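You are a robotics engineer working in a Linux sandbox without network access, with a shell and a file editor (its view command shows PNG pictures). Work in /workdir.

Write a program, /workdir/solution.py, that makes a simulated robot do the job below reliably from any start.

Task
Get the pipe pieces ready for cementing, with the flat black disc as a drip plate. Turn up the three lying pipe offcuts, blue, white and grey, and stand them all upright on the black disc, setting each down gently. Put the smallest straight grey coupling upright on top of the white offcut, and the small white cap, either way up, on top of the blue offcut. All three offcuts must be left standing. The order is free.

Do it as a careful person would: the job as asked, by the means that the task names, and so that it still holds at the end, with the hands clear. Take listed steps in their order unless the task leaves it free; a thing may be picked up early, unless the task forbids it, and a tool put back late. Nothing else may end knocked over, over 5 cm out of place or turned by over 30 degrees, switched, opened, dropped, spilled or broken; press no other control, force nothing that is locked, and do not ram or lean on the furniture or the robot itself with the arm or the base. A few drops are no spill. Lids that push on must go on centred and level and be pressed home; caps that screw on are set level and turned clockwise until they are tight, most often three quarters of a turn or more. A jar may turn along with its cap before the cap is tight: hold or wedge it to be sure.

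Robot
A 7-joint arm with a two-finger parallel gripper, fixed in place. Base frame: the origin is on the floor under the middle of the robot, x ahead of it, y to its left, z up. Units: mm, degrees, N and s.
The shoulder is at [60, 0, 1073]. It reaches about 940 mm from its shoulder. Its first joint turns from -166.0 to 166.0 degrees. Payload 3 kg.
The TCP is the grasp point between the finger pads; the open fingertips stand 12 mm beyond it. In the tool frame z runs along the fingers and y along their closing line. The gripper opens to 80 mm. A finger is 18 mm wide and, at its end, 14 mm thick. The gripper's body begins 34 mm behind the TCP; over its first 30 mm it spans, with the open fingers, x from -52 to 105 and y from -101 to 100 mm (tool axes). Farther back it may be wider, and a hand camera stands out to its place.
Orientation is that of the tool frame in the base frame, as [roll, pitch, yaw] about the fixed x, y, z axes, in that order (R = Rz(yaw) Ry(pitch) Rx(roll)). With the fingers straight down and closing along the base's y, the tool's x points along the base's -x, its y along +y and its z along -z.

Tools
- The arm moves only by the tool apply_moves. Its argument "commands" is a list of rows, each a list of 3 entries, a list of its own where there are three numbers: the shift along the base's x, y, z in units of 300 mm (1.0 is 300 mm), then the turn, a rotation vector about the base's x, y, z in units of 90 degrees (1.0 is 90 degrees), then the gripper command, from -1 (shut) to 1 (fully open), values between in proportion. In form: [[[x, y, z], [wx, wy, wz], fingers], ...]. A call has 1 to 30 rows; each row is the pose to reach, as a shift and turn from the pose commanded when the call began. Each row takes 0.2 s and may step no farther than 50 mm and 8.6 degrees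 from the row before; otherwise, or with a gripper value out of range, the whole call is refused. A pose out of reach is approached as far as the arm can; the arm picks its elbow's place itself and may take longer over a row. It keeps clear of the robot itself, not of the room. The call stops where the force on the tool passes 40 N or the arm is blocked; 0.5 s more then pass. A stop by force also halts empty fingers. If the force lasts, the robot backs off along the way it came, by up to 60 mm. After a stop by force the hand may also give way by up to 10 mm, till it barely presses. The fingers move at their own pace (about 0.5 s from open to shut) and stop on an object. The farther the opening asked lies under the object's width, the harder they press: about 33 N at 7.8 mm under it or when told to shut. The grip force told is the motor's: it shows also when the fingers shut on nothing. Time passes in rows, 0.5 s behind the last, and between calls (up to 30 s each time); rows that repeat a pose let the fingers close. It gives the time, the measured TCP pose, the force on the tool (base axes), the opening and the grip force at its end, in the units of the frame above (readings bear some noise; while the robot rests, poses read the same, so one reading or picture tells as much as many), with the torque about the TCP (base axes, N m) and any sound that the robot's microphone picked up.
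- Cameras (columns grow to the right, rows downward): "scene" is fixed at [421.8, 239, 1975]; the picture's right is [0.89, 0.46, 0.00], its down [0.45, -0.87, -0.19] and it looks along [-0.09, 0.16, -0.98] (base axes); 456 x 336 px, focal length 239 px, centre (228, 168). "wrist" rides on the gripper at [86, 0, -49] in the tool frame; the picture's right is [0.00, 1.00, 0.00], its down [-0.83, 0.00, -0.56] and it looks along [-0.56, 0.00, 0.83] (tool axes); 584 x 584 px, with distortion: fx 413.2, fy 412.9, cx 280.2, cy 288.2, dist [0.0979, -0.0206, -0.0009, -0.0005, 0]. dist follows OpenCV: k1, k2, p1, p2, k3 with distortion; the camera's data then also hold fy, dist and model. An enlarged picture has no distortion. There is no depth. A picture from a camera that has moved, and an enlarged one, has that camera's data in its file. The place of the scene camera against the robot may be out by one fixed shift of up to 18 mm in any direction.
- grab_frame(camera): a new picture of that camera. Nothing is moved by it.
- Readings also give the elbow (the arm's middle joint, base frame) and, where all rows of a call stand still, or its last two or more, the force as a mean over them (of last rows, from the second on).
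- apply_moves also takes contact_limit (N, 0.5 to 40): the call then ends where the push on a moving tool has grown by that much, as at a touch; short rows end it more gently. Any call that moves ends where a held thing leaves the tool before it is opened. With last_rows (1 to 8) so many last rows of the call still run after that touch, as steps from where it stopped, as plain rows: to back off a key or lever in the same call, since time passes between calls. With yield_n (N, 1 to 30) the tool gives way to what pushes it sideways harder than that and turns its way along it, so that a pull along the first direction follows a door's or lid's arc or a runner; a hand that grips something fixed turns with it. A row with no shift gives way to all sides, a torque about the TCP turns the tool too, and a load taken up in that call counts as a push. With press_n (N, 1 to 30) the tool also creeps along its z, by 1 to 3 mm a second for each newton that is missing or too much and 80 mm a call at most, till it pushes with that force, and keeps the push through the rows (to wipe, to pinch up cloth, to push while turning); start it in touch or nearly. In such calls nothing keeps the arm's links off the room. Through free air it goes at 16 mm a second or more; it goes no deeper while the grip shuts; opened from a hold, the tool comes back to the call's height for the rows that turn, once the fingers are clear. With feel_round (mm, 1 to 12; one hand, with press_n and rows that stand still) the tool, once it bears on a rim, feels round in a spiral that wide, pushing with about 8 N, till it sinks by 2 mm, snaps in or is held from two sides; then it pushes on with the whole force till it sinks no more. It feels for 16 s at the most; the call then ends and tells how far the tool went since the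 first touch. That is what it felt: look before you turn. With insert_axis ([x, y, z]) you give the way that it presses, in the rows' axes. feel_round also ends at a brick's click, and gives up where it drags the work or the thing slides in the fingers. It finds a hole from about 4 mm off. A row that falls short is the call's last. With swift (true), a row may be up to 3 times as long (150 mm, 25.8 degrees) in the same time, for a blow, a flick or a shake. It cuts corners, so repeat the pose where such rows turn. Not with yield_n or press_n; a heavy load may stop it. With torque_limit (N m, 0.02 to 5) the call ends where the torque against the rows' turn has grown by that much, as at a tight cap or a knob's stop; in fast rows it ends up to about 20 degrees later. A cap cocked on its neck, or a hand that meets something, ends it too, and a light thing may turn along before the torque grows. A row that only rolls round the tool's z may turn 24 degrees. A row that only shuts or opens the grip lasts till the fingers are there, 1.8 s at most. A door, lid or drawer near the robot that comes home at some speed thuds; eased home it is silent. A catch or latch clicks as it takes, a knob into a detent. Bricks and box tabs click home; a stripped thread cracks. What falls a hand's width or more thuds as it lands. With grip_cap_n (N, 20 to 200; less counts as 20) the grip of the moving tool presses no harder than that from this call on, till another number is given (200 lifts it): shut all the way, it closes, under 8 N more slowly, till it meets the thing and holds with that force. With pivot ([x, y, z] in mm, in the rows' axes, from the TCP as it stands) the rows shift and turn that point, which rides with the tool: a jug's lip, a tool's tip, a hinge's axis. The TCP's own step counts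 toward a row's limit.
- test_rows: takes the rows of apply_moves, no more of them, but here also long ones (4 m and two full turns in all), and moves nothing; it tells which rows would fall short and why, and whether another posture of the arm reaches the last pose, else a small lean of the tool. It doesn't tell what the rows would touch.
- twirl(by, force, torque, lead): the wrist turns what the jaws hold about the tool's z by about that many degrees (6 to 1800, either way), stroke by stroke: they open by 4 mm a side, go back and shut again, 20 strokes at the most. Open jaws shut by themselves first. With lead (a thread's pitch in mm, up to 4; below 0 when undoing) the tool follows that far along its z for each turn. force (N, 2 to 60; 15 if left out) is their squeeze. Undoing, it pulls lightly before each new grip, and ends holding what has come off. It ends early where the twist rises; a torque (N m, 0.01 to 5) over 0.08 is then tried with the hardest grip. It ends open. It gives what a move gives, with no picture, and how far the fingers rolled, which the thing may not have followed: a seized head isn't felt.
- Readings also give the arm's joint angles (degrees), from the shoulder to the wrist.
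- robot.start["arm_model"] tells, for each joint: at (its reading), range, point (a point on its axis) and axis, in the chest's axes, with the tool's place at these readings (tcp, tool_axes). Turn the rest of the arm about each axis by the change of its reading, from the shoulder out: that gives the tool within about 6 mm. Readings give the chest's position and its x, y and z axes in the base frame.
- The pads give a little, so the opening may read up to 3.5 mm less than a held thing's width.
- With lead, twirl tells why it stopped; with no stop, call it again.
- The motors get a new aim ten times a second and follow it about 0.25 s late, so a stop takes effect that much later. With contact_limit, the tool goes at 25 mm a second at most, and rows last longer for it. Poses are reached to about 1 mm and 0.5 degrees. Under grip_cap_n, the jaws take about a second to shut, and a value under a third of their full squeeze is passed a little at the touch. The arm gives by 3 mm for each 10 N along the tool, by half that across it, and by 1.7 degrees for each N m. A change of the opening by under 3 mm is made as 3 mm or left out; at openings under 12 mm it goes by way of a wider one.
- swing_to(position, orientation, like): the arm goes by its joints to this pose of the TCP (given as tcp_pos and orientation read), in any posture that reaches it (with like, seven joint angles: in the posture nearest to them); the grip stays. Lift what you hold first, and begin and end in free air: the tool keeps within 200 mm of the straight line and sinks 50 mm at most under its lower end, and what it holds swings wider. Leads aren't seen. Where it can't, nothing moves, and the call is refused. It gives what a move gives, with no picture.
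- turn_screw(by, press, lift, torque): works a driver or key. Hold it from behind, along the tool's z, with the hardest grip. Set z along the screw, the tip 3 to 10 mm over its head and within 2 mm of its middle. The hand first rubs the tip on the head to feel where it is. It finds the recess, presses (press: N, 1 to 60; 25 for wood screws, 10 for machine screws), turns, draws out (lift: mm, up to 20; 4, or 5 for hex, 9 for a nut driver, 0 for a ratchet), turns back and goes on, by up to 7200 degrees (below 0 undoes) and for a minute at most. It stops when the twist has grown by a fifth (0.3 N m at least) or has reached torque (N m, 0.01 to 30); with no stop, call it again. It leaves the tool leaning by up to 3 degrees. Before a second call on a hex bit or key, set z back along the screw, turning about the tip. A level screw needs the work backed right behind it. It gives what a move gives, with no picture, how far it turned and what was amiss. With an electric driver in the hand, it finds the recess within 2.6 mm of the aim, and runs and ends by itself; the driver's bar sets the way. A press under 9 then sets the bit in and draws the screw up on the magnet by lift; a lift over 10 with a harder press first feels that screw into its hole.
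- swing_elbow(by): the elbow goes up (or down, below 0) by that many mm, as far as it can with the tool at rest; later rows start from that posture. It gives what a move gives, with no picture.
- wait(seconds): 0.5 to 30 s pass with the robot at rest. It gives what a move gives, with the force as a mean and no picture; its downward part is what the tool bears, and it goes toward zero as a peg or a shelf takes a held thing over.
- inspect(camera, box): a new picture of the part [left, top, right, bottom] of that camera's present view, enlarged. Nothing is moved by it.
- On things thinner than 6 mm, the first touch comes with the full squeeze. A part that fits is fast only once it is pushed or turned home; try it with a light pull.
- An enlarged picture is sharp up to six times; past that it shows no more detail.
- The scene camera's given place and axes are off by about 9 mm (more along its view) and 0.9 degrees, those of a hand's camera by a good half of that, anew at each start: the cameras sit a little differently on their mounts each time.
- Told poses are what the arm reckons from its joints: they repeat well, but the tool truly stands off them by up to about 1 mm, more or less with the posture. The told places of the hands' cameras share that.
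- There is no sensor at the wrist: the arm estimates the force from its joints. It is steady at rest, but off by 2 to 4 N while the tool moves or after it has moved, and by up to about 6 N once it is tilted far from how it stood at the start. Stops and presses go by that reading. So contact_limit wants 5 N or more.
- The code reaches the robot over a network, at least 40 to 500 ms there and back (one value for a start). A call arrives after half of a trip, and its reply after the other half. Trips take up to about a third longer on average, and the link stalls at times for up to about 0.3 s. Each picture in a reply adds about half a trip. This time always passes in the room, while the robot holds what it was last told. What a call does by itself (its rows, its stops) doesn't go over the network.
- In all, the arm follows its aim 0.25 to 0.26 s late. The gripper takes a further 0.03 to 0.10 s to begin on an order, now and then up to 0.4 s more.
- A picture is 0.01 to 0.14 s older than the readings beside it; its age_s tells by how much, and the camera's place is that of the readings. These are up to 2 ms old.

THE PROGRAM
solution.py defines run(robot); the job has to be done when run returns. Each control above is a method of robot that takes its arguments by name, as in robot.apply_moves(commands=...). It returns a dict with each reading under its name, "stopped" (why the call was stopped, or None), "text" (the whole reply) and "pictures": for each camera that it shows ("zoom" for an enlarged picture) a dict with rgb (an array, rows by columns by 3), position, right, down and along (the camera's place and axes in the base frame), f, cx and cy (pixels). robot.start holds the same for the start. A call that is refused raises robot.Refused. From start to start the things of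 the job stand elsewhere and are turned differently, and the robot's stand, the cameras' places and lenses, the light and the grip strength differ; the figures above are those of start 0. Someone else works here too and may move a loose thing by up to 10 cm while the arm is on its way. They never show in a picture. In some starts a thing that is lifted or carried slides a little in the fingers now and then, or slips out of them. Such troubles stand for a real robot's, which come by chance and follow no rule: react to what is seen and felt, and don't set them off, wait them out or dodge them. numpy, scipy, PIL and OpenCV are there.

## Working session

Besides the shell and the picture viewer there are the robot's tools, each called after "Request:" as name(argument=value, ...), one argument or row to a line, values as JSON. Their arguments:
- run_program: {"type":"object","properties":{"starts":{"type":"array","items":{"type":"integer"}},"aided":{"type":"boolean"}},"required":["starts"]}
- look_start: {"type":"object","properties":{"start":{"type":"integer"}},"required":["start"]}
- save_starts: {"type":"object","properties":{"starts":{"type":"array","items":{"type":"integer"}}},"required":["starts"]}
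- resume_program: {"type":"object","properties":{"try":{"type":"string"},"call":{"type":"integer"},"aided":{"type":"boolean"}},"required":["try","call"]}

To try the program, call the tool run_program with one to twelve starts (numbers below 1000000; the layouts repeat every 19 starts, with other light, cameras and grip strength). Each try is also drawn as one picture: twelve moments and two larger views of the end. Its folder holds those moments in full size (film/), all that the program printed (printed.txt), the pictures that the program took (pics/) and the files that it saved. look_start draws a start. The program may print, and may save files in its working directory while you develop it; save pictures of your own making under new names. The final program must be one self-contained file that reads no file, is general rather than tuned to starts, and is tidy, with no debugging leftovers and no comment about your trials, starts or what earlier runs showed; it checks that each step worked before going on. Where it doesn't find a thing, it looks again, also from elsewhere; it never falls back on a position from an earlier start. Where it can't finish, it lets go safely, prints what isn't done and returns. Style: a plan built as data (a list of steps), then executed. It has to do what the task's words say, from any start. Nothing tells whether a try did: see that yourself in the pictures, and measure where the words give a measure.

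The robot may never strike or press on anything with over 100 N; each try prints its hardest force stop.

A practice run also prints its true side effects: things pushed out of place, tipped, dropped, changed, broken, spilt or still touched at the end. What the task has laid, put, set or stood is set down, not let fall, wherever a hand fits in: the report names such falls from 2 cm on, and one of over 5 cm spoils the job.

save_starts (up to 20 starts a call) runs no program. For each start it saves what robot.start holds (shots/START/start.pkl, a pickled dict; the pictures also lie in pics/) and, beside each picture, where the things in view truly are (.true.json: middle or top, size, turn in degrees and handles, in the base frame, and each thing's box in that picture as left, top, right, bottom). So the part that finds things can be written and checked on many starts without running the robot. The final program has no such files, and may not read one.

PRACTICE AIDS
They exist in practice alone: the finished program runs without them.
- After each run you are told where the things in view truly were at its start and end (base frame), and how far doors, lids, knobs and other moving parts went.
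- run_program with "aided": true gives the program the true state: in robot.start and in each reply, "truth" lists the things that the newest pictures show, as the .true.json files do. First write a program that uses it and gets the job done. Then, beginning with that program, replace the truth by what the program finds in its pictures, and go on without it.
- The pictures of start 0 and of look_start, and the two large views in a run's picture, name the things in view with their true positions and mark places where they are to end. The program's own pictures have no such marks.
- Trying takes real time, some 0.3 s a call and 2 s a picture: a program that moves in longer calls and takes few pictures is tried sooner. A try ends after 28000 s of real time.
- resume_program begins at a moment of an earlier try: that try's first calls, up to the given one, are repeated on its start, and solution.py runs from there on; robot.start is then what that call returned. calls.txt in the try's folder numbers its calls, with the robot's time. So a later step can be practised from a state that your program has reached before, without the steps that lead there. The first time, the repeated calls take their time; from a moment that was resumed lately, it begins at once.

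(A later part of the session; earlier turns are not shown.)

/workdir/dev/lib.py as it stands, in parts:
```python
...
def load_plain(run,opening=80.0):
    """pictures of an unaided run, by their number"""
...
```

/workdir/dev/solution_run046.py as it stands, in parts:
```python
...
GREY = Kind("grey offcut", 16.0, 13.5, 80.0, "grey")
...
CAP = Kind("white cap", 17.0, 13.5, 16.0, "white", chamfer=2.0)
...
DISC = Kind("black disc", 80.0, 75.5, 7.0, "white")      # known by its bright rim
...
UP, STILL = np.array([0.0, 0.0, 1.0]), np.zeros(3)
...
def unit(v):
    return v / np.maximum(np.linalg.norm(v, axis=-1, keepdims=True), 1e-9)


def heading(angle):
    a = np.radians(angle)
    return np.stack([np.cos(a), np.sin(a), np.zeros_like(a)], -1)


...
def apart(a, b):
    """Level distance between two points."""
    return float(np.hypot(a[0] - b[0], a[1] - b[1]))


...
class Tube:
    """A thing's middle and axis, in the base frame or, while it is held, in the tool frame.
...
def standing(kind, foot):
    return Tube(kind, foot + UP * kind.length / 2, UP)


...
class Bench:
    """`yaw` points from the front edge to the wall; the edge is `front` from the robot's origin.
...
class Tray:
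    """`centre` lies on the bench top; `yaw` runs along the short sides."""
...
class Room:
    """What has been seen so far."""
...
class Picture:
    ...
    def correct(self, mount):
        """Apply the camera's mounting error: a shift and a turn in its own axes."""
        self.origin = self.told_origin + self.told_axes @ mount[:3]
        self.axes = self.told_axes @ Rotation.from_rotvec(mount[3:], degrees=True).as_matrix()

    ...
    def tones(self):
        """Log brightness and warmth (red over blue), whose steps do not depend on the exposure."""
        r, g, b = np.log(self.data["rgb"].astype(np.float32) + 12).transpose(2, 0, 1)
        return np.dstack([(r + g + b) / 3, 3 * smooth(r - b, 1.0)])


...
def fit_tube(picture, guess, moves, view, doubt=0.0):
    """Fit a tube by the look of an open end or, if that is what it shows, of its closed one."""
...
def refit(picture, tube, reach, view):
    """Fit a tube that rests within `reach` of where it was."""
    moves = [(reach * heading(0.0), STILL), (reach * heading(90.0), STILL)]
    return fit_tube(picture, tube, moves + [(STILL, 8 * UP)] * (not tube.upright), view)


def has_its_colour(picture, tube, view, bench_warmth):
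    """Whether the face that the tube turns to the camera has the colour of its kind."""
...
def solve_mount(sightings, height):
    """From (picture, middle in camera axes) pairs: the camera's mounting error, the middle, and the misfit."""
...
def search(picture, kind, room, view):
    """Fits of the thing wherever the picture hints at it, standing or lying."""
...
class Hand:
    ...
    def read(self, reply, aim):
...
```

View /workdir/runs/046_start525/film.png

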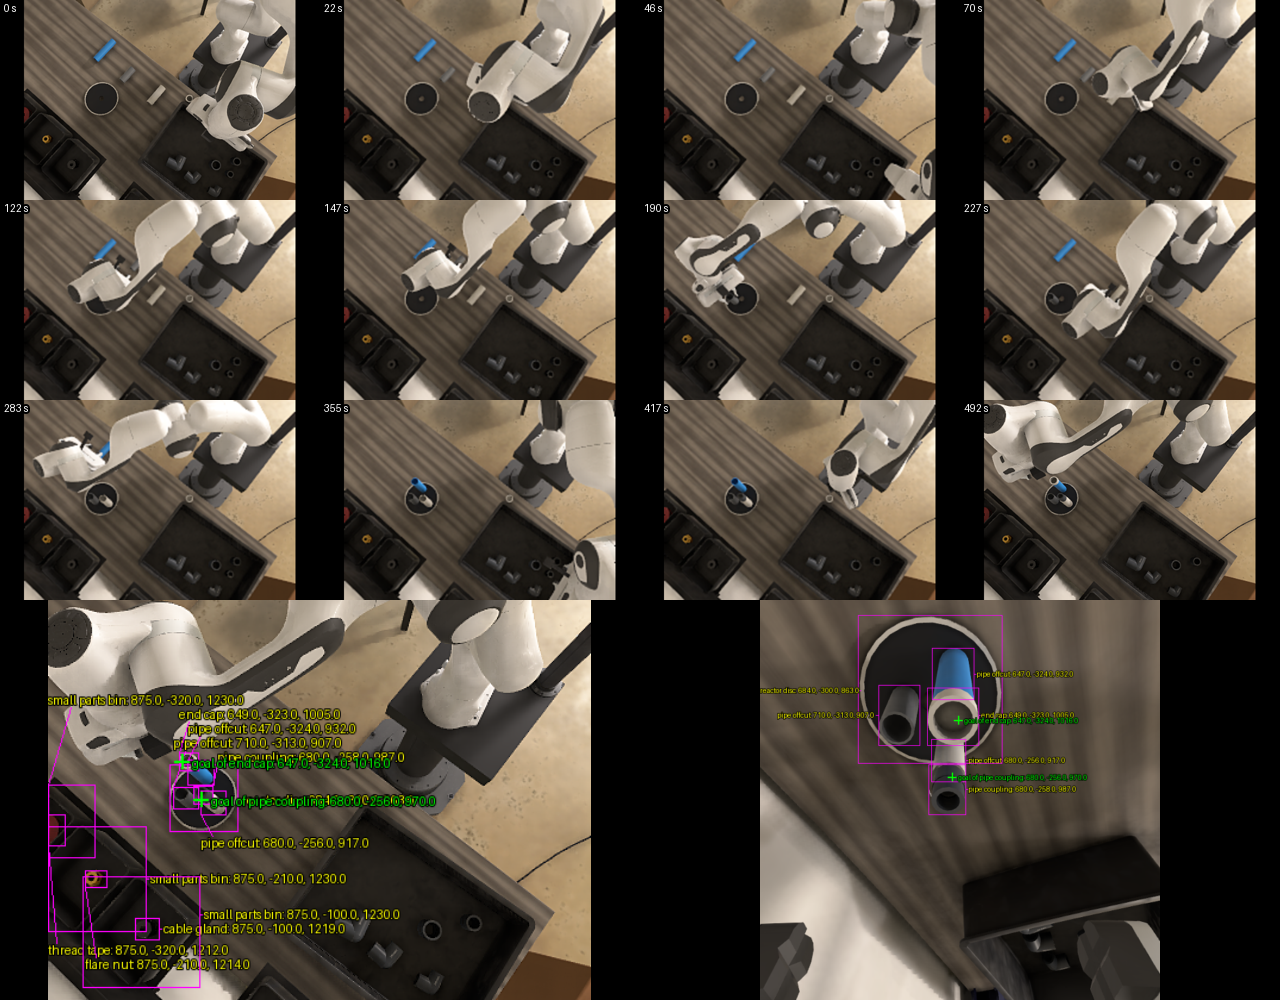

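Request:
run_program(
  starts=[527,528,529,530,531],
)

```text
start 527: the program ran to its end; ended at 695 s after 403 calls; force stops 0; side effects: none; picture: runs/047_start527/film.png
truly, at the start (base frame, mm): pipe offcut middle [297.0, 354.0, 875.0], turned -45.0 degrees; reactor disc middle [757.0, 323.0, 863.0], turned -133.0 degrees; pipe coupling middle [21.0, 729.0, 884.0], turned -136.0 degrees; pipe offcut middle [424.0, 240.0, 875.0], turned -45.0 degrees; pipe offcut middle [527.0, 103.0, 875.0], turned -45.0 degrees; end cap middle [488.0, 325.0, 868.0], turned -153.0 degrees
truly, at the end (base frame, mm): pipe offcut middle [720.0, 349.0, 917.0], turned -17.0 degrees; reactor disc middle [757.0, 323.0, 863.0], turned -133.0 degrees; pipe coupling middle [721.0, 349.0, 987.0], turned -127.0 degrees; pipe offcut middle [784.0, 337.0, 907.0], turned 19.0 degrees; pipe offcut middle [751.0, 280.0, 932.0], turned 22.0 degrees; end cap middle [752.0, 281.0, 1005.0], turned 30.0 degrees; thread tape middle [703.0, 463.0, 1212.0], turned -19.0 degrees; small parts bin middle [703.0, 463.0, 1230.0], turned -135.0 degrees; flare nut middle [626.0, 541.0, 1214.0], turned 101.0 degrees; small parts bin middle [626.0, 541.0, 1230.0], turned -135.0 degrees
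Trying again: the grey offcut is no longer in the fingers.
Trying again: the smallest coupling has moved.
Trying again: the smallest coupling is no longer in the fingers.
Trying again: the smallest coupling is no longer in the fingers.

start 528: the program ran to its end; ended at 402 s after 226 calls; force stops 0; side effects: none; picture: runs/047_start528/film.png
truly, at the start (base frame, mm): pipe offcut middle [560.0, -160.0, 875.0], turned -90.0 degrees; reactor disc middle [818.0, -453.0, 863.0], turned 117.0 degrees; pipe coupling middle [631.0, 301.0, 884.0], turned 179.0 degrees; pipe offcut middle [570.0, -330.0, 875.0], turned -90.0 degrees; pipe offcut middle [545.0, -500.0, 875.0], turned -90.0 degrees; end cap middle [650.0, -327.0, 868.0], turned -34.0 degrees
truly, at the end (base frame, mm): pipe offcut middle [819.0, -409.0, 917.0], turned -163.0 degrees; reactor disc middle [818.0, -453.0, 863.0], turned 117.0 degrees; pipe coupling middle [818.0, -411.0, 987.0], turned 3.0 degrees; pipe offcut middle [844.0, -469.0, 907.0], turned -151.0 degrees; pipe offcut middle [780.0, -474.0, 932.0], turned 116.0 degrees; end cap middle [783.0, -474.0, 1005.0], turned 67.0 degrees; thread tape middle [925.0, -370.0, 1212.0], turned -64.0 degrees; small parts bin middle [925.0, -370.0, 1230.0], turned -180.0 degrees; flare nut middle [925.0, -260.0, 1214.0], turned 56.0 degrees; small parts bin middle [925.0, -260.0, 1230.0], turned -180.0 degrees; cable gland middle [925.0, -150.0, 1219.0], turned 123.0 degrees; small parts bin middle [925.0, -150.0, 1230.0], turned -180.0 degrees

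start 529: the program ran to its end; ended at 1383 s after 819 calls; force stops 0; side effects: none; picture: runs/047_start529/film.png
truly, at the start (base frame, mm): pipe offcut middle [438.0, 212.0, 875.0], turned -45.0 degrees; reactor disc middle [719.0, 296.0, 863.0], turned -94.0 degrees; pipe coupling middle [163.0, 588.0, 884.0], turned -136.0 degrees; pipe offcut middle [566.0, 99.0, 875.0], turned -45.0 degrees; pipe offcut middle [668.0, -39.0, 875.0], turned -45.0 degrees; end cap middle [544.0, -30.0, 868.0], turned 58.0 degrees
truly, at the end (base frame, mm): pipe offcut middle [683.0, 323.0, 917.0], turned -53.0 degrees; reactor disc middle [719.0, 296.0, 863.0], turned -94.0 degrees; pipe coupling middle [684.0, 322.0, 987.0], turned 108.0 degrees; pipe offcut middle [744.0, 309.0, 907.0], turned 168.0 degrees; pipe offcut middle [714.0, 251.0, 932.0], turned 35.0 degrees; end cap middle [714.0, 254.0, 1005.0], turned -8.0 degrees; thread tape middle [845.0, 322.0, 1212.0], turned -19.0 degrees; small parts bin middle [845.0, 322.0, 1230.0], turned -135.0 degrees; flare nut middle [767.0, 400.0, 1214.0], turned 101.0 degrees; small parts bin middle [767.0, 400.0, 1230.0], turned -135.0 degrees; cable gland middle [689.0, 477.0, 1219.0], turned 168.0 degrees; small parts bin middle [689.0, 477.0, 1230.0], turned -135.0 degrees
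Trying again: the grey offcut is no longer in the fingers.
Trying again: the white offcut is no longer in the fingers.
Trying again: the white offcut is no longer in the fingers.
Trying again: the white offcut is no longer in the fingers.
Trying again: the white offcut is no longer in the fingers.
Trying again: the grey offcut met something as it was drawn.
Trying again: the grey offcut was not found.
Trying again: the grey offcut is no longer in the fingers.
Trying again: the grey offcut is no longer in the fingers.

start 530: the program ran to its end; ended at 415 s after 278 calls; force stops 0; side effects: none; picture: runs/047_start530/film.png
truly, at the start (base frame, mm): pipe offcut middle [509.0, 283.0, 875.0], turned -45.0 degrees; reactor disc middle [768.0, 301.0, 863.0], turned -22.0 degrees; pipe coupling middle [233.0, 659.0, 884.0], turned -136.0 degrees; pipe offcut middle [636.0, 170.0, 875.0], turned -45.0 degrees; pipe offcut middle [739.0, 32.0, 875.0], turned -45.0 degrees; end cap middle [589.0, 374.0, 868.0], turned -50.0 degrees; pipe coupling middle [291.0, 615.0, 892.0], turned -131.0 degrees; parts tray middle [354.0, 594.0, 915.0], turned -132.0 degrees; pipe coupling middle [200.0, 610.0, 887.0], turned -121.0 degrees; pipe elbow middle [453.0, 588.0, 883.0], turned -122.0 degrees; pipe elbow middle [389.0, 655.0, 880.0], turned -138.0 degrees; pipe elbow middle [304.0, 719.0, 877.0], turned -126.0 degrees
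truly, at the end (base frame, mm): pipe offcut middle [729.0, 327.0, 917.0], turned -19.0 degrees; reactor disc middle [768.0, 301.0, 863.0], turned -21.0 degrees; pipe coupling middle [731.0, 327.0, 987.0], turned 129.0 degrees; pipe offcut middle [789.0, 313.0, 907.0], turned 10.0 degrees; pipe offcut middle [762.0, 257.0, 932.0], turned -18.0 degrees; end cap middle [763.0, 258.0, 1005.0], turned -34.0 degrees; small parts bin middle [838.0, 470.0, 1230.0], turned -135.0 degrees; small parts bin middle [760.0, 548.0, 1230.0], turned -135.0 degrees
Trying again: the white offcut is no longer in the fingers.

start 531: the program ran to its end; ended at 334 s after 222 calls; force stops 0; side effects: none; picture: runs/047_start531/film.png
truly, at the start (base frame, mm): pipe offcut middle [403.0, 248.0, 875.0], turned -45.0 degrees; reactor disc middle [675.0, 359.0, 863.0], turned 12.0 degrees; pipe coupling middle [127.0, 623.0, 884.0], turned -136.0 degrees; pipe offcut middle [530.0, 134.0, 875.0], turned -45.0 degrees; pipe offcut middle [633.0, -3.0, 875.0], turned -45.0 degrees; end cap middle [626.0, 109.0, 868.0], turned 128.0 degrees; parts tray middle [247.0, 559.0, 915.0], turned -132.0 degrees; pipe elbow middle [347.0, 553.0, 883.0], turned -122.0 degrees; thread tape middle [498.0, 668.0, 1182.0], turned 169.0 degrees; small parts bin middle [498.0, 668.0, 1200.0], turned -135.0 degrees; pipe coupling middle [185.0, 580.0, 892.0], turned -131.0 degrees; pipe elbow middle [283.0, 620.0, 880.0], turned -138.0 degrees; small parts bin middle [654.0, 513.0, 1230.0], turned -135.0 degrees; flare nut middle [421.0, 746.0, 1184.0], turned -155.0 degrees; small parts bin middle [421.0, 746.0, 1200.0], turned -135.0 degrees; pipe coupling middle [94.0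, 575.0, 887.0], turned -121.0 degrees
truly, at the end (base frame, mm): pipe offcut middle [634.0, 382.0, 917.0], turned 4.0 degrees; reactor disc middle [675.0, 359.0, 863.0], turned 12.0 degrees; pipe coupling middle [636.0, 381.0, 987.0], turned 107.0 degrees; pipe offcut middle [699.0, 374.0, 907.0], turned 15.0 degrees; pipe offcut middle [674.0, 317.0, 932.0], turned 27.0 degrees; end cap middle [675.0, 318.0, 1005.0], turned 39.0 degrees; small parts bin middle [654.0, 513.0, 1230.0], turned -135.0 degrees
```

View /workdir/runs/047_start529/film.png

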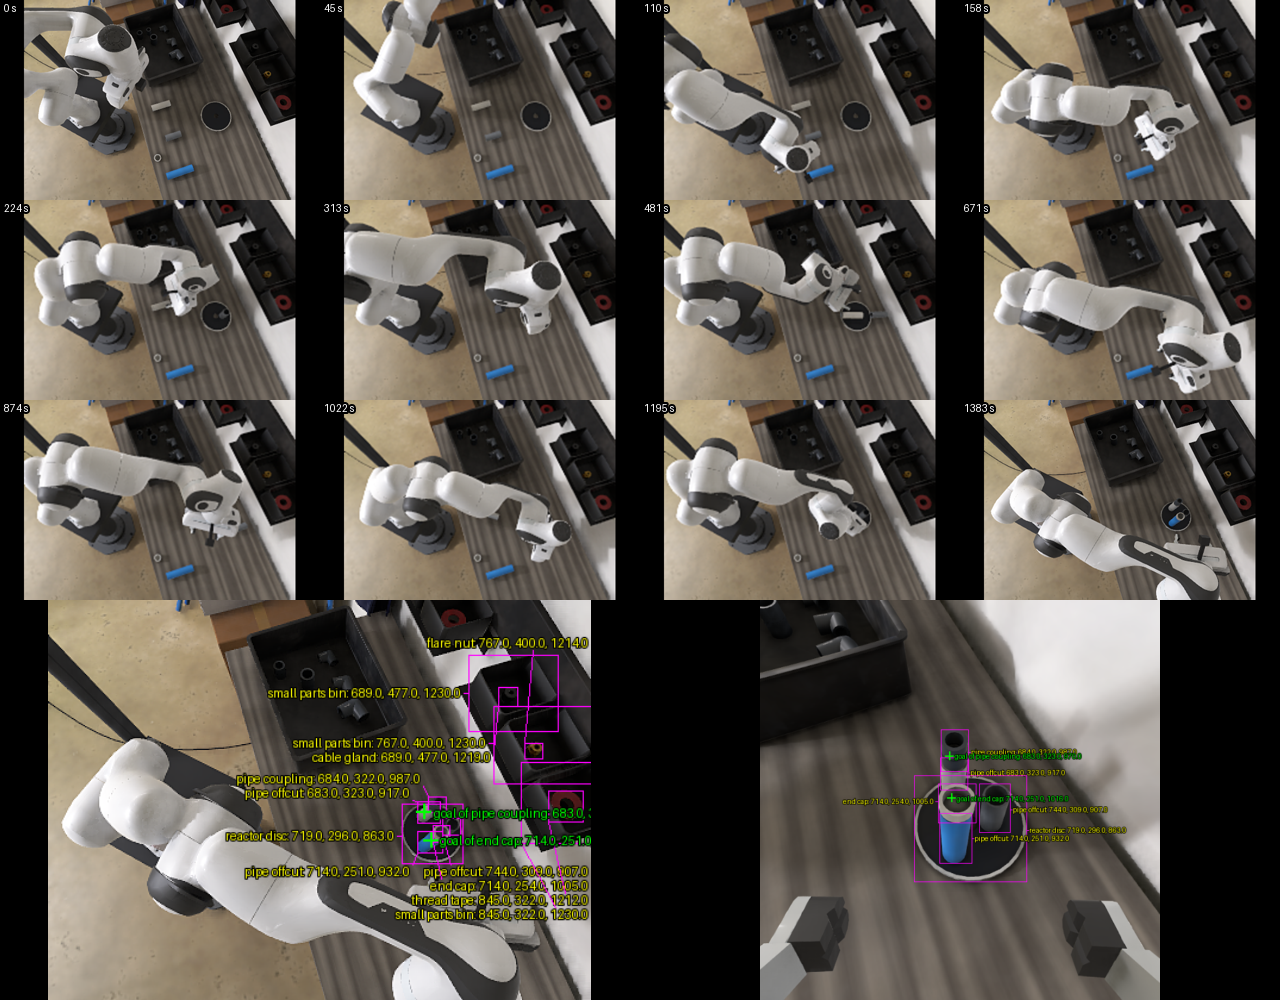

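```bash
cd /workdir; python - <<'E'
import cv2,glob,numpy as np
ims=[]
for d in sorted(glob.glob('runs/04[67]_start*')):
    f=sorted(glob.glob(d+'/pics/*_wrist.png'),key=lambda s:int(s.split('/')[-1].split('_')[0]))[-1]
    im=cv2.resize(cv2.imread(f),(320,320),interpolation=cv2.INTER_AREA); cv2.putText(im,d[-3:],(5,22),0,0.7,(0,255,255),2); ims.append(im)
cv2.imwrite('pics/ends.png',np.vstack([np.hstack(ims[i:i+5]) for i in (0,5)]))
fs=sorted(glob.glob('runs/047_start529/pics/*_wrist.png'),key=lambda s:int(s.split('/')[-1].split('_')[0])); print(len(fs))
ims=[]
for f in fs[12:]:
    im=cv2.resize(cv2.imread(f),(160,160),interpolation=cv2.INTER_AREA); cv2.putText(im,f.split('/')[-1].split('_')[0],(3,14),0,0.5,(0,255,255),1); ims.append(im)
while len(ims)%12: ims.append(ims[0]*0)
cv2.imwrite('pics/all529.png',np.vstack([np.hstack(ims[i:i+12]) for i in range(0,len(ims),12)]))
E
```

```text
131
```

View /workdir/pics/ends.png

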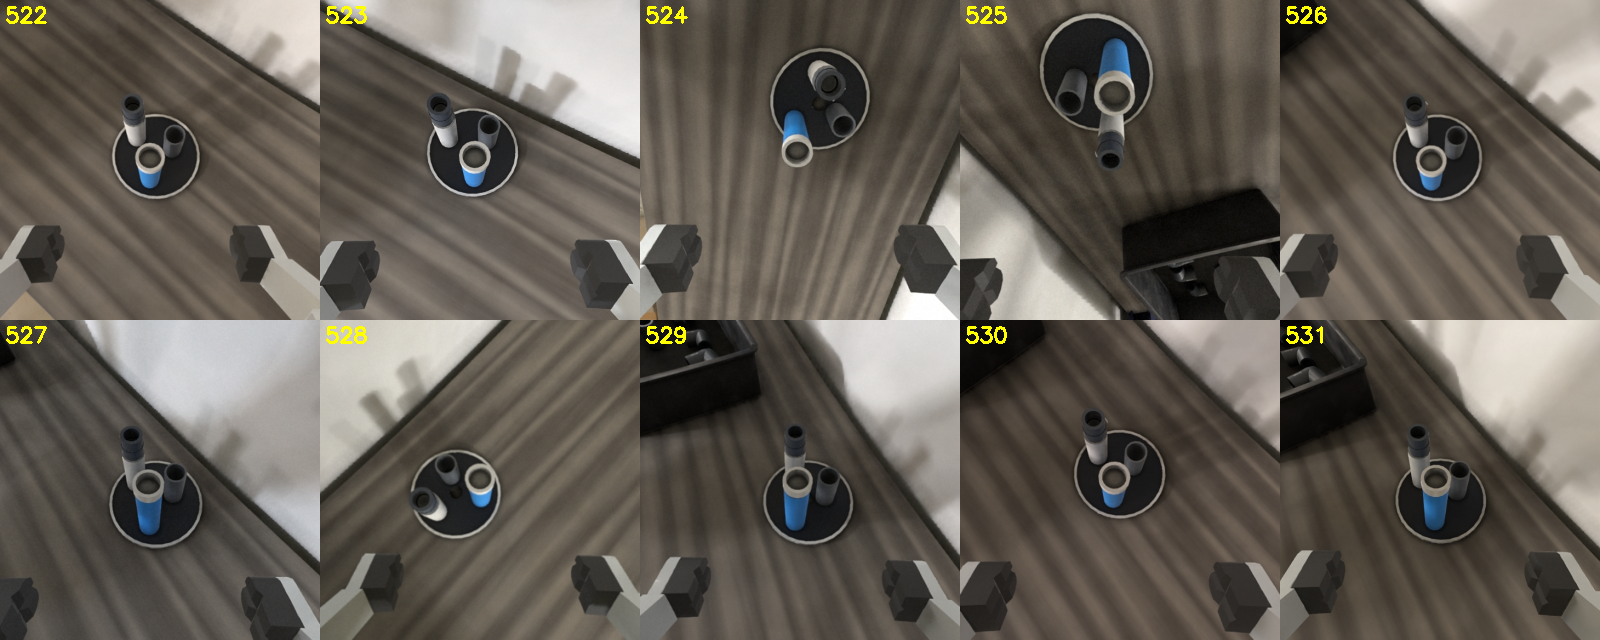

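View /workdir/pics/all529.png

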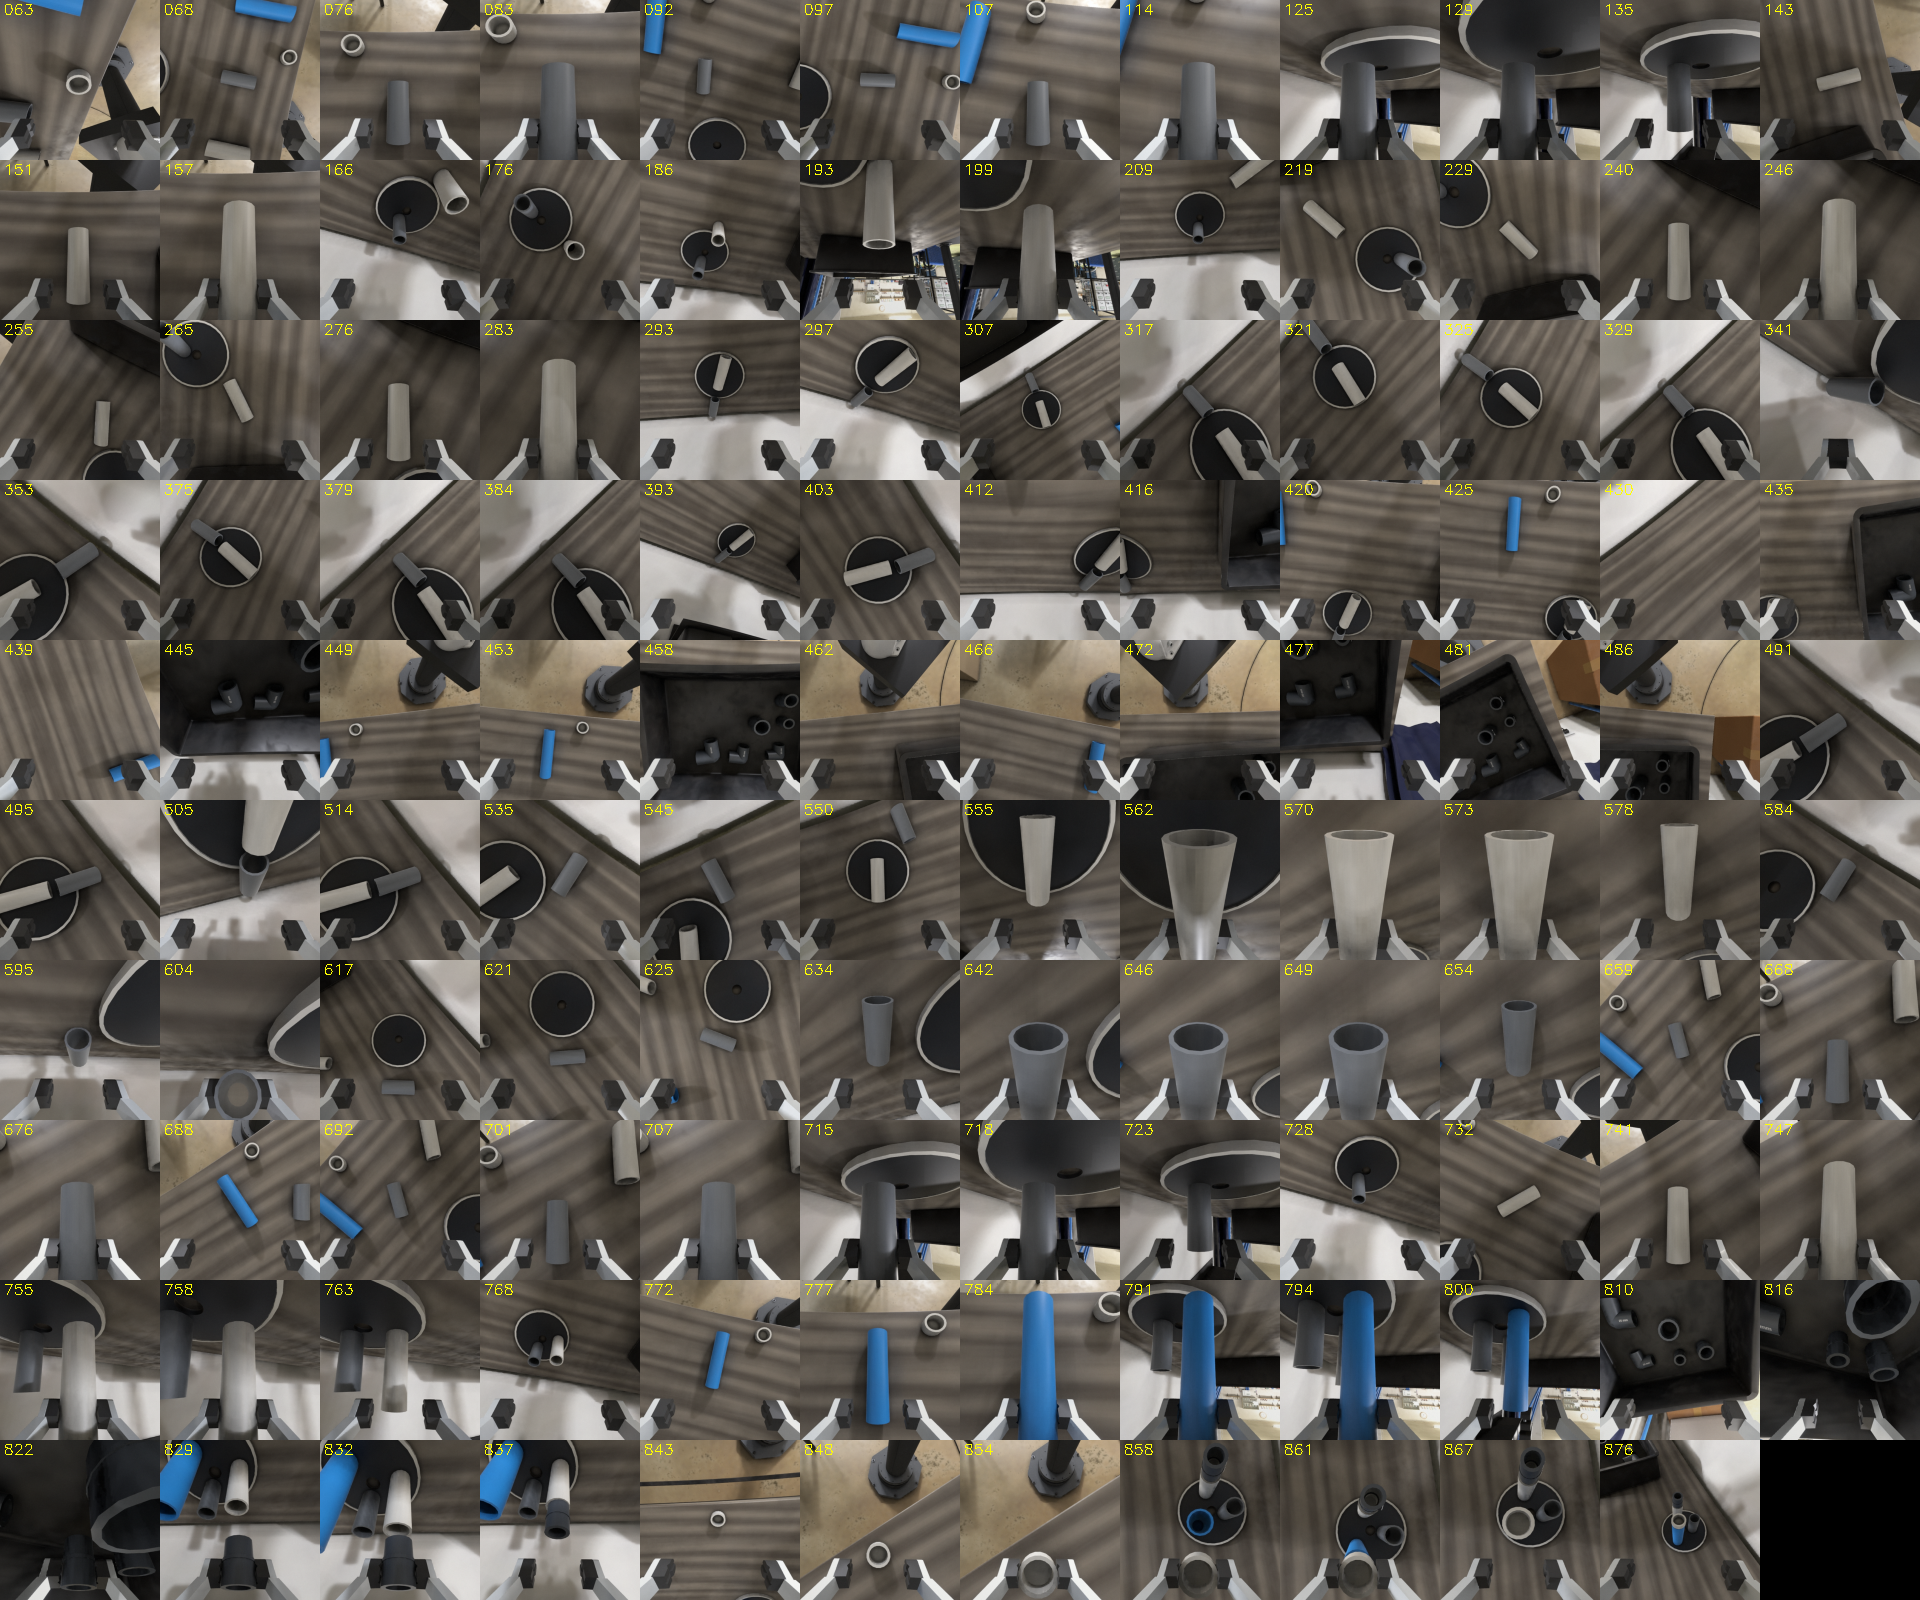

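```bash
cd /workdir; cp solution.py dev/solution_good_10of10.py
cat > solution.py <<'E'
def run(robot):
    print(robot.start["text"][:900])
E
```

```text
(no output)
```

Request:
resume_program(
  try="046_start525",
  call=248,
)

```text
start 525: the program ran to its end; ended at 429 s after 0 calls; force stops 1, the hardest at 40 N; side effects: end cap is still touched; picture: runs/048_start525/film.png
truly, at the start (base frame, mm): pipe offcut middle [510.0, -110.0, 875.0], turned -90.0 degrees; reactor disc middle [684.0, -300.0, 863.0], turned 41.0 degrees; pipe coupling middle [581.0, 351.0, 884.0], turned 179.0 degrees; pipe offcut middle [520.0, -280.0, 875.0], turned -90.0 degrees; pipe offcut middle [495.0, -450.0, 875.0], turned -90.0 degrees; end cap middle [425.0, 19.0, 868.0], turned 79.0 degrees; parts tray middle [620.0, 220.0, 915.0], turned -177.0 degrees; pipe coupling middle [591.0, 279.0, 892.0], turned -176.0 degrees; pipe elbow middle [686.0, 145.0, 883.0], turned -167.0 degrees; pipe coupling middle [523.0, 340.0, 887.0], turned -166.0 degrees; pipe elbow middle [688.0, 238.0, 880.0], turned 177.0 degrees; small parts bin middle [875.0, 120.0, 1200.0], turned -180.0 degrees; pipe elbow middle [674.0, 344.0, 877.0], turned -171.0 degrees; cable gland middle [875.0, -100.0, 1219.0], turned 123.0 degrees; small parts bin middle [875.0, -100.0, 1230.0], turned -180.0 degrees
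truly, at the end (base frame, mm): pipe offcut middle [680.0, -256.0, 917.0], turned -67.0 degrees; reactor disc middle [684.0, -300.0, 863.0], turned 41.0 degrees; pipe coupling middle [680.0, -258.0, 987.0], turned 85.0 degrees; pipe offcut middle [710.0, -313.0, 907.0], turned -22.0 degrees; pipe offcut middle [647.0, -324.0, 932.0], turned 0.0 degrees; end cap middle [425.0, 19.0, 868.0], turned 79.0 degrees; parts tray middle [620.0, 220.0, 915.0], turned -177.0 degrees; pipe elbow middle [686.0, 145.0, 883.0], turned -167.0 degrees; pipe coupling middle [591.0, 279.0, 892.0], turned -176.0 degrees; pipe coupling middle [523.0, 340.0, 887.0], turned -166.0 degrees; pipe elbow middle [688.0, 238.0, 880.0], turned 177.0 degrees; pipe elbow middle [674.0, 344.0, 877.0], turned -171.0 degrees
time_s: 429.2
tcp_pos: [424.9, 19.7, 877.2]
orientation: [179.7, -38.3, 78.2]
force: [-1.0, 1.2, -1.6]
mean force: [-0.97, 1.19, -1.56]
ft_torque: [-0.1, -0.15, 0.2]
grip_width: 33.0
grip_force: 31.2
joint angles: [-10.3, -4.1, 2.4, 158.8, 64.8, 43.3, 38.1]
elbow: [118.9, -7.0, 1394.1]
joints allow a turn about the tool's z of: [80.0, -240.0]
chest position: [0.0, 0.1, 1072.9]
chest axes: [[1.0, 0.0, 0.0], [0.0, 1.0, 0.0], [0.0, 0.0, 1.0]]
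stops so far: 1, the hardest at 40 N
```

```bash
cd /workdir; cp dev/solution_good_10of10.py solution.py; md5sum solution.py
```

```text
65c5551f462e1c6119b24f086c894890  solution.py
```

```bash
cd /workdir; cat > solution.py <<'E'
def run(robot):
    print(robot.start["stopped"], [l for l in robot.start["text"].split("\n") if l.startswith(("time", "tcp", "ori", "force", "stop", "grip_w"))])
E
```

```text
(no output)
```

Request:
resume_program(
  try="046_start525",
  call=145,
)

```text
start 525: the program ran to its end; ended at 260 s after 0 calls; force stops 0; side effects: offcut is still touched; picture: runs/049_start525/film.png
truly, at the start (base frame, mm): pipe offcut middle [510.0, -110.0, 875.0], turned -90.0 degrees; reactor disc middle [684.0, -300.0, 863.0], turned 41.0 degrees; pipe coupling middle [581.0, 351.0, 884.0], turned 179.0 degrees; pipe offcut middle [520.0, -280.0, 875.0], turned -90.0 degrees; pipe offcut middle [495.0, -450.0, 875.0], turned -90.0 degrees; end cap middle [425.0, 19.0, 868.0], turned 79.0 degrees; parts tray middle [620.0, 220.0, 915.0], turned -177.0 degrees; pipe coupling middle [591.0, 279.0, 892.0], turned -176.0 degrees; pipe elbow middle [686.0, 145.0, 883.0], turned -167.0 degrees; pipe coupling middle [523.0, 340.0, 887.0], turned -166.0 degrees; pipe elbow middle [688.0, 238.0, 880.0], turned 177.0 degrees; small parts bin middle [875.0, 120.0, 1200.0], turned -180.0 degrees; pipe elbow middle [674.0, 344.0, 877.0], turned -171.0 degrees; cable gland middle [875.0, -100.0, 1219.0], turned 123.0 degrees; small parts bin middle [875.0, -100.0, 1230.0], turned -180.0 degrees
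truly, at the end (base frame, mm): pipe offcut middle [680.0, -253.0, 918.0], turned -67.0 degrees; reactor disc middle [684.0, -300.0, 863.0], turned 41.0 degrees; pipe coupling middle [581.0, 351.0, 884.0], turned 179.0 degrees; pipe offcut middle [710.0, -313.0, 907.0], turned -22.0 degrees; end cap middle [425.0, 19.0, 868.0], turned 79.0 degrees; flare nut middle [875.0, -210.0, 1214.0], turned 56.0 degrees; thread tape middle [875.0, -320.0, 1212.0], turned -64.0 degrees; small parts bin middle [875.0, -210.0, 1230.0], turned -180.0 degrees; small parts bin middle [875.0, -320.0, 1230.0], turned -180.0 degrees; cable gland middle [875.0, -100.0, 1219.0], turned 123.0 degrees; small parts bin middle [875.0, -100.0, 1230.0], turned -180.0 degrees; pipe elbow middle [686.0, 145.0, 883.0], turned -167.0 degrees
stopped in row 21: the force on the tool changed by as much as was asked; the commanded pose now lies on the row's line, as far along as the tool got ['time_s: 259.7', 'tcp_pos: [678.0, -253.9, 947.2]', 'orientation: [-179.9, 41.6, -156.9]', 'force: [-1.5, -0.6, -0.8]', 'grip_width: 31.5', "stopped in row 21: the force on the tool changed by as much as was asked; the commanded pose now lies on the row's line, as far along as the tool got"]
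```

Request:
resume_program(
  try="046_start525",
  call=196,
)

```text
start 525: the program ran to its end; ended at 344 s after 0 calls; force stops 0; side effects: offcut is still touched; picture: runs/050_start525/film.png
truly, at the start (base frame, mm): pipe offcut middle [510.0, -110.0, 875.0], turned -90.0 degrees; reactor disc middle [684.0, -300.0, 863.0], turned 41.0 degrees; pipe coupling middle [581.0, 351.0, 884.0], turned 179.0 degrees; pipe offcut middle [520.0, -280.0, 875.0], turned -90.0 degrees; pipe offcut middle [495.0, -450.0, 875.0], turned -90.0 degrees; end cap middle [425.0, 19.0, 868.0], turned 79.0 degrees; parts tray middle [620.0, 220.0, 915.0], turned -177.0 degrees; pipe coupling middle [591.0, 279.0, 892.0], turned -176.0 degrees; pipe elbow middle [686.0, 145.0, 883.0], turned -167.0 degrees; pipe coupling middle [523.0, 340.0, 887.0], turned -166.0 degrees; pipe elbow middle [688.0, 238.0, 880.0], turned 177.0 degrees; small parts bin middle [875.0, 120.0, 1200.0], turned -180.0 degrees; pipe elbow middle [674.0, 344.0, 877.0], turned -171.0 degrees; cable gland middle [875.0, -100.0, 1219.0], turned 123.0 degrees; small parts bin middle [875.0, -100.0, 1230.0], turned -180.0 degrees
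truly, at the end (base frame, mm): pipe offcut middle [680.0, -256.0, 917.0], turned -67.0 degrees; reactor disc middle [684.0, -300.0, 863.0], turned 41.0 degrees; pipe coupling middle [581.0, 351.0, 884.0], turned 179.0 degrees; pipe offcut middle [710.0, -313.0, 907.0], turned -22.0 degrees; pipe offcut middle [645.0, -322.0, 950.0], turned -35.0 degrees; end cap middle [425.0, 19.0, 868.0], turned 79.0 degrees; thread tape middle [875.0, -320.0, 1212.0], turned -64.0 degrees; small parts bin middle [875.0, -320.0, 1230.0], turned -180.0 degrees; flare nut middle [875.0, -210.0, 1214.0], turned 56.0 degrees; small parts bin middle [875.0, -210.0, 1230.0], turned -180.0 degrees; cable gland middle [875.0, -100.0, 1219.0], turned 123.0 degrees; small parts bin middle [875.0, -100.0, 1230.0], turned -180.0 degrees
None ['time_s: 343.8', 'tcp_pos: [644.9, -325.9, 968.8]', 'orientation: [179.9, 41.2, -89.2]', 'force: [-0.8, 2.1, -0.5]', 'grip_width: 31.1']
```

```bash
cd /workdir; cp solution.py /tmp/probe_print.py; cp dev/solution_good_10of10.py solution.py; md5sum solution.py
```

```text
65c5551f462e1c6119b24f086c894890  solution.py
```

```bash
cd /workdir; cp /tmp/probe_print.py solution.py
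```

```text
(no output)
```

Request:
resume_program(
  try="046_start525",
  call=167,
)

```text
start 525: the program ran to its end; ended at 291 s after 0 calls; force stops 0; side effects: offcut is still touched; picture: runs/051_start525/film.png
truly, at the start (base frame, mm): pipe offcut middle [510.0, -110.0, 875.0], turned -90.0 degrees; reactor disc middle [684.0, -300.0, 863.0], turned 41.0 degrees; pipe coupling middle [581.0, 351.0, 884.0], turned 179.0 degrees; pipe offcut middle [520.0, -280.0, 875.0], turned -90.0 degrees; pipe offcut middle [495.0, -450.0, 875.0], turned -90.0 degrees; end cap middle [425.0, 19.0, 868.0], turned 79.0 degrees; parts tray middle [620.0, 220.0, 915.0], turned -177.0 degrees; pipe coupling middle [591.0, 279.0, 892.0], turned -176.0 degrees; pipe elbow middle [686.0, 145.0, 883.0], turned -167.0 degrees; pipe coupling middle [523.0, 340.0, 887.0], turned -166.0 degrees; pipe elbow middle [688.0, 238.0, 880.0], turned 177.0 degrees; small parts bin middle [875.0, 120.0, 1200.0], turned -180.0 degrees; pipe elbow middle [674.0, 344.0, 877.0], turned -171.0 degrees; cable gland middle [875.0, -100.0, 1219.0], turned 123.0 degrees; small parts bin middle [875.0, -100.0, 1230.0], turned -180.0 degrees
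truly, at the end (base frame, mm): pipe offcut middle [680.0, -256.0, 917.0], turned -67.0 degrees; reactor disc middle [684.0, -300.0, 863.0], turned 41.0 degrees; pipe coupling middle [581.0, 351.0, 884.0], turned 179.0 degrees; pipe offcut middle [710.0, -313.0, 907.0], turned -22.0 degrees; pipe offcut middle [494.0, -449.0, 899.0], turned -91.0 degrees; end cap middle [425.0, 19.0, 868.0], turned 79.0 degrees
None ['time_s: 291.0', 'tcp_pos: [539.5, -449.5, 901.8]', 'orientation: [179.9, -48.0, 179.8]', 'force: [0.5, 2.0, -1.5]', 'grip_width: 31.5']
```

Request:
resume_program(
  try="046_start525",
  call=231,
)

```text
start 525: the program ran to its end; ended at 404 s after 0 calls; force stops 0; side effects: coupling is still touched; picture: runs/052_start525/film.png
truly, at the start (base frame, mm): pipe offcut middle [510.0, -110.0, 875.0], turned -90.0 degrees; reactor disc middle [684.0, -300.0, 863.0], turned 41.0 degrees; pipe coupling middle [581.0, 351.0, 884.0], turned 179.0 degrees; pipe offcut middle [520.0, -280.0, 875.0], turned -90.0 degrees; pipe offcut middle [495.0, -450.0, 875.0], turned -90.0 degrees; end cap middle [425.0, 19.0, 868.0], turned 79.0 degrees; parts tray middle [620.0, 220.0, 915.0], turned -177.0 degrees; pipe coupling middle [591.0, 279.0, 892.0], turned -176.0 degrees; pipe elbow middle [686.0, 145.0, 883.0], turned -167.0 degrees; pipe coupling middle [523.0, 340.0, 887.0], turned -166.0 degrees; pipe elbow middle [688.0, 238.0, 880.0], turned 177.0 degrees; small parts bin middle [875.0, 120.0, 1200.0], turned -180.0 degrees; pipe elbow middle [674.0, 344.0, 877.0], turned -171.0 degrees; cable gland middle [875.0, -100.0, 1219.0], turned 123.0 degrees; small parts bin middle [875.0, -100.0, 1230.0], turned -180.0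 degrees
truly, at the end (base frame, mm): pipe offcut middle [680.0, -256.0, 917.0], turned -67.0 degrees; reactor disc middle [684.0, -300.0, 863.0], turned 41.0 degrees; pipe coupling middle [680.0, -256.0, 987.0], turned 85.0 degrees; pipe offcut middle [710.0, -313.0, 907.0], turned -22.0 degrees; pipe offcut middle [647.0, -321.0, 932.0], turned -36.0 degrees; end cap middle [425.0, 19.0, 868.0], turned 79.0 degrees; flare nut middle [875.0, -210.0, 1214.0], turned 56.0 degrees; thread tape middle [875.0, -320.0, 1212.0], turned -64.0 degrees; small parts bin middle [875.0, -210.0, 1230.0], turned -180.0 degrees; small parts bin middle [875.0, -320.0, 1230.0], turned -180.0 degrees; cable gland middle [875.0, -100.0, 1219.0], turned 123.0 degrees; small parts bin middle [875.0, -100.0, 1230.0], turned -180.0 degrees; pipe elbow middle [686.0, 145.0, 883.0], turned -167.0 degrees
stopped in row 21: the force on the tool changed by as much as was asked; the commanded pose now lies on the row's line, as far along as the tool got ['time_s: 403.6', 'tcp_pos: [680.7, -256.1, 988.3]', 'orientation: [-180.0, 7.9, 157.7]', 'force: [-0.3, 0.7, 0.1]', 'grip_width: 29.0', "stopped in row 21: the force on the tool changed by as much as was asked; the commanded pose now lies on the row's line, as far along as the tool got"]
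```

```bash
cd /workdir; cp dev/solution_good_10of10.py solution.py; md5sum solution.py
```

```text
65c5551f462e1c6119b24f086c894890  solution.py
```

```bash
cd /workdir; cat > /tmp/prop.py <<'E'
import os; os.environ['OMP_NUM_THREADS']=os.environ['OPENBLAS_NUM_THREADS']='1'
exec(open('/workdir/dev/lib.py').read()); cv2.setNumThreads(1)
P=load_plain('/workdir/runs/047_start529'); ks=sorted(P); print(ks[:16])
cap=standing(CAP,np.array([544.,-30,860])); S=[]
for k in ks[9:13]:
    p=P[k]; f=fit_tube(p,cap,[(18*a,Z) for a in np.eye(3)],p.open_view); S.append((p,(f.tube.centre-p.origin)@p.axes)); print(k,round(f.support,2))
m,c,e=solve_mount(S,868.); print(m,c,e)
for p in P.values(): p.correct(m)
room=Room(Bench(45.,np.array([438,212,0])@heading(45.)-124)); room.tray=Tray(np.array([283.,523,860]),48.); room.tubes[DISC]=standing(DISC,np.array([719.,296,860]))
room.warmth=np.median([np.median(P[k].tones[...,1][P[k].open_view>0]) for k in ks[1:8]])
pickle.dump((m,room.warmth),open('/tmp/m529.pkl','wb'))
for k in (293,297,307,317,321,325,329,353,375,379,384,393,403,491,495,514):
    p=P[k]; F=sorted(search(p,GREY,room,p.open_view),key=lambda f:-f.support)
    F=[f for f in F if not f.tube.upright and apart(f.tube.centre,(800,360))<45]
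    if not F: print(k,'no guess'); continue
    f=F[0]; t=f.tube; ax=t.axis*np.sign(t.axis@(room.tubes[DISC].centre-t.centre))
    g=refit(p,Tube(GREY,np.r_[t.centre[:2],875.2+3.7],unit(ax+.1*UP)),8,p.open_view)
    print(k,t.centre.round(),f'flat {f.support:.2f} {f.ends:.2f} {f.share:.2f} col {has_its_colour(p,t,p.open_view,room.warmth)} | propped {g.support:.2f} {g.ends:.2f}',g.tube.centre.round(),round(apart(g.tube.centre,(719,296))))
E
python /tmp/prop.py
```

```text
[0, 5, 9, 14, 19, 23, 28, 34, 41, 46, 51, 57, 63, 68, 76, 83]
46 0.8
51 0.68
57 0.72
63 0.72
[-1.57 -3.82 -6.36 -0.16 -0.27  0.02] [544.92 -30.54 868.44] 0.795418974180996
293 [823. 356. 875.] flat 0.58 0.25 1.00 col True | propped 0.60 0.45 [817. 352. 879.] 113
297 [823. 357. 875.] flat 0.56 0.18 1.00 col True | propped 0.59 0.44 [817. 352. 879.] 113
307 [822. 349. 875.] flat 0.61 0.56 1.00 col True | propped 0.63 0.56 [819. 348. 879.] 112
317 [821. 351. 875.] flat 0.59 0.49 1.00 col True | propped 0.66 0.58 [818. 350. 879.] 113
321 [823. 351. 875.] flat 0.63 0.58 0.86 col True | propped 0.65 0.59 [819. 348. 879.] 113
325 [823. 350. 875.] flat 0.57 0.34 1.00 col True | propped 0.64 0.59 [819. 348. 879.] 113
329 [822. 351. 875.] flat 0.58 0.48 1.00 col True | propped 0.65 0.56 [819. 350. 879.] 113
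353 [819. 352. 875.] flat 0.67 0.62 1.00 col True | propped 0.69 0.65 [819. 351. 879.] 114
375 [795. 330. 875.] flat 0.49 0.35 1.00 col True | propped 0.57 0.45 [795. 331. 879.] 83
379 [796. 332. 875.] flat 0.50 0.32 1.00 col True | propped 0.60 0.52 [793. 332. 879.] 82
384 [797. 332. 875.] flat 0.52 0.35 1.00 col True | propped 0.59 0.51 [794. 332. 879.] 83
393 [794. 341. 875.] flat 0.52 0.22 1.00 col True | propped 0.56 0.52 [791. 335. 879.] 82
403 [797. 334. 875.] flat 0.48 0.22 1.00 col True | propped 0.62 0.56 [794. 332. 879.] 83
491 [792. 335. 875.] flat 0.55 0.37 1.00 col True | propped 0.70 0.65 [792. 334. 879.] 82
495 [793. 335. 875.] flat 0.59 0.57 1.00 col True | propped 0.70 0.63 [792. 334. 879.] 82
514 [793. 335. 875.] flat 0.60 0.57 1.00 col True | propped 0.70 0.60 [792. 334. 879.] 83
```

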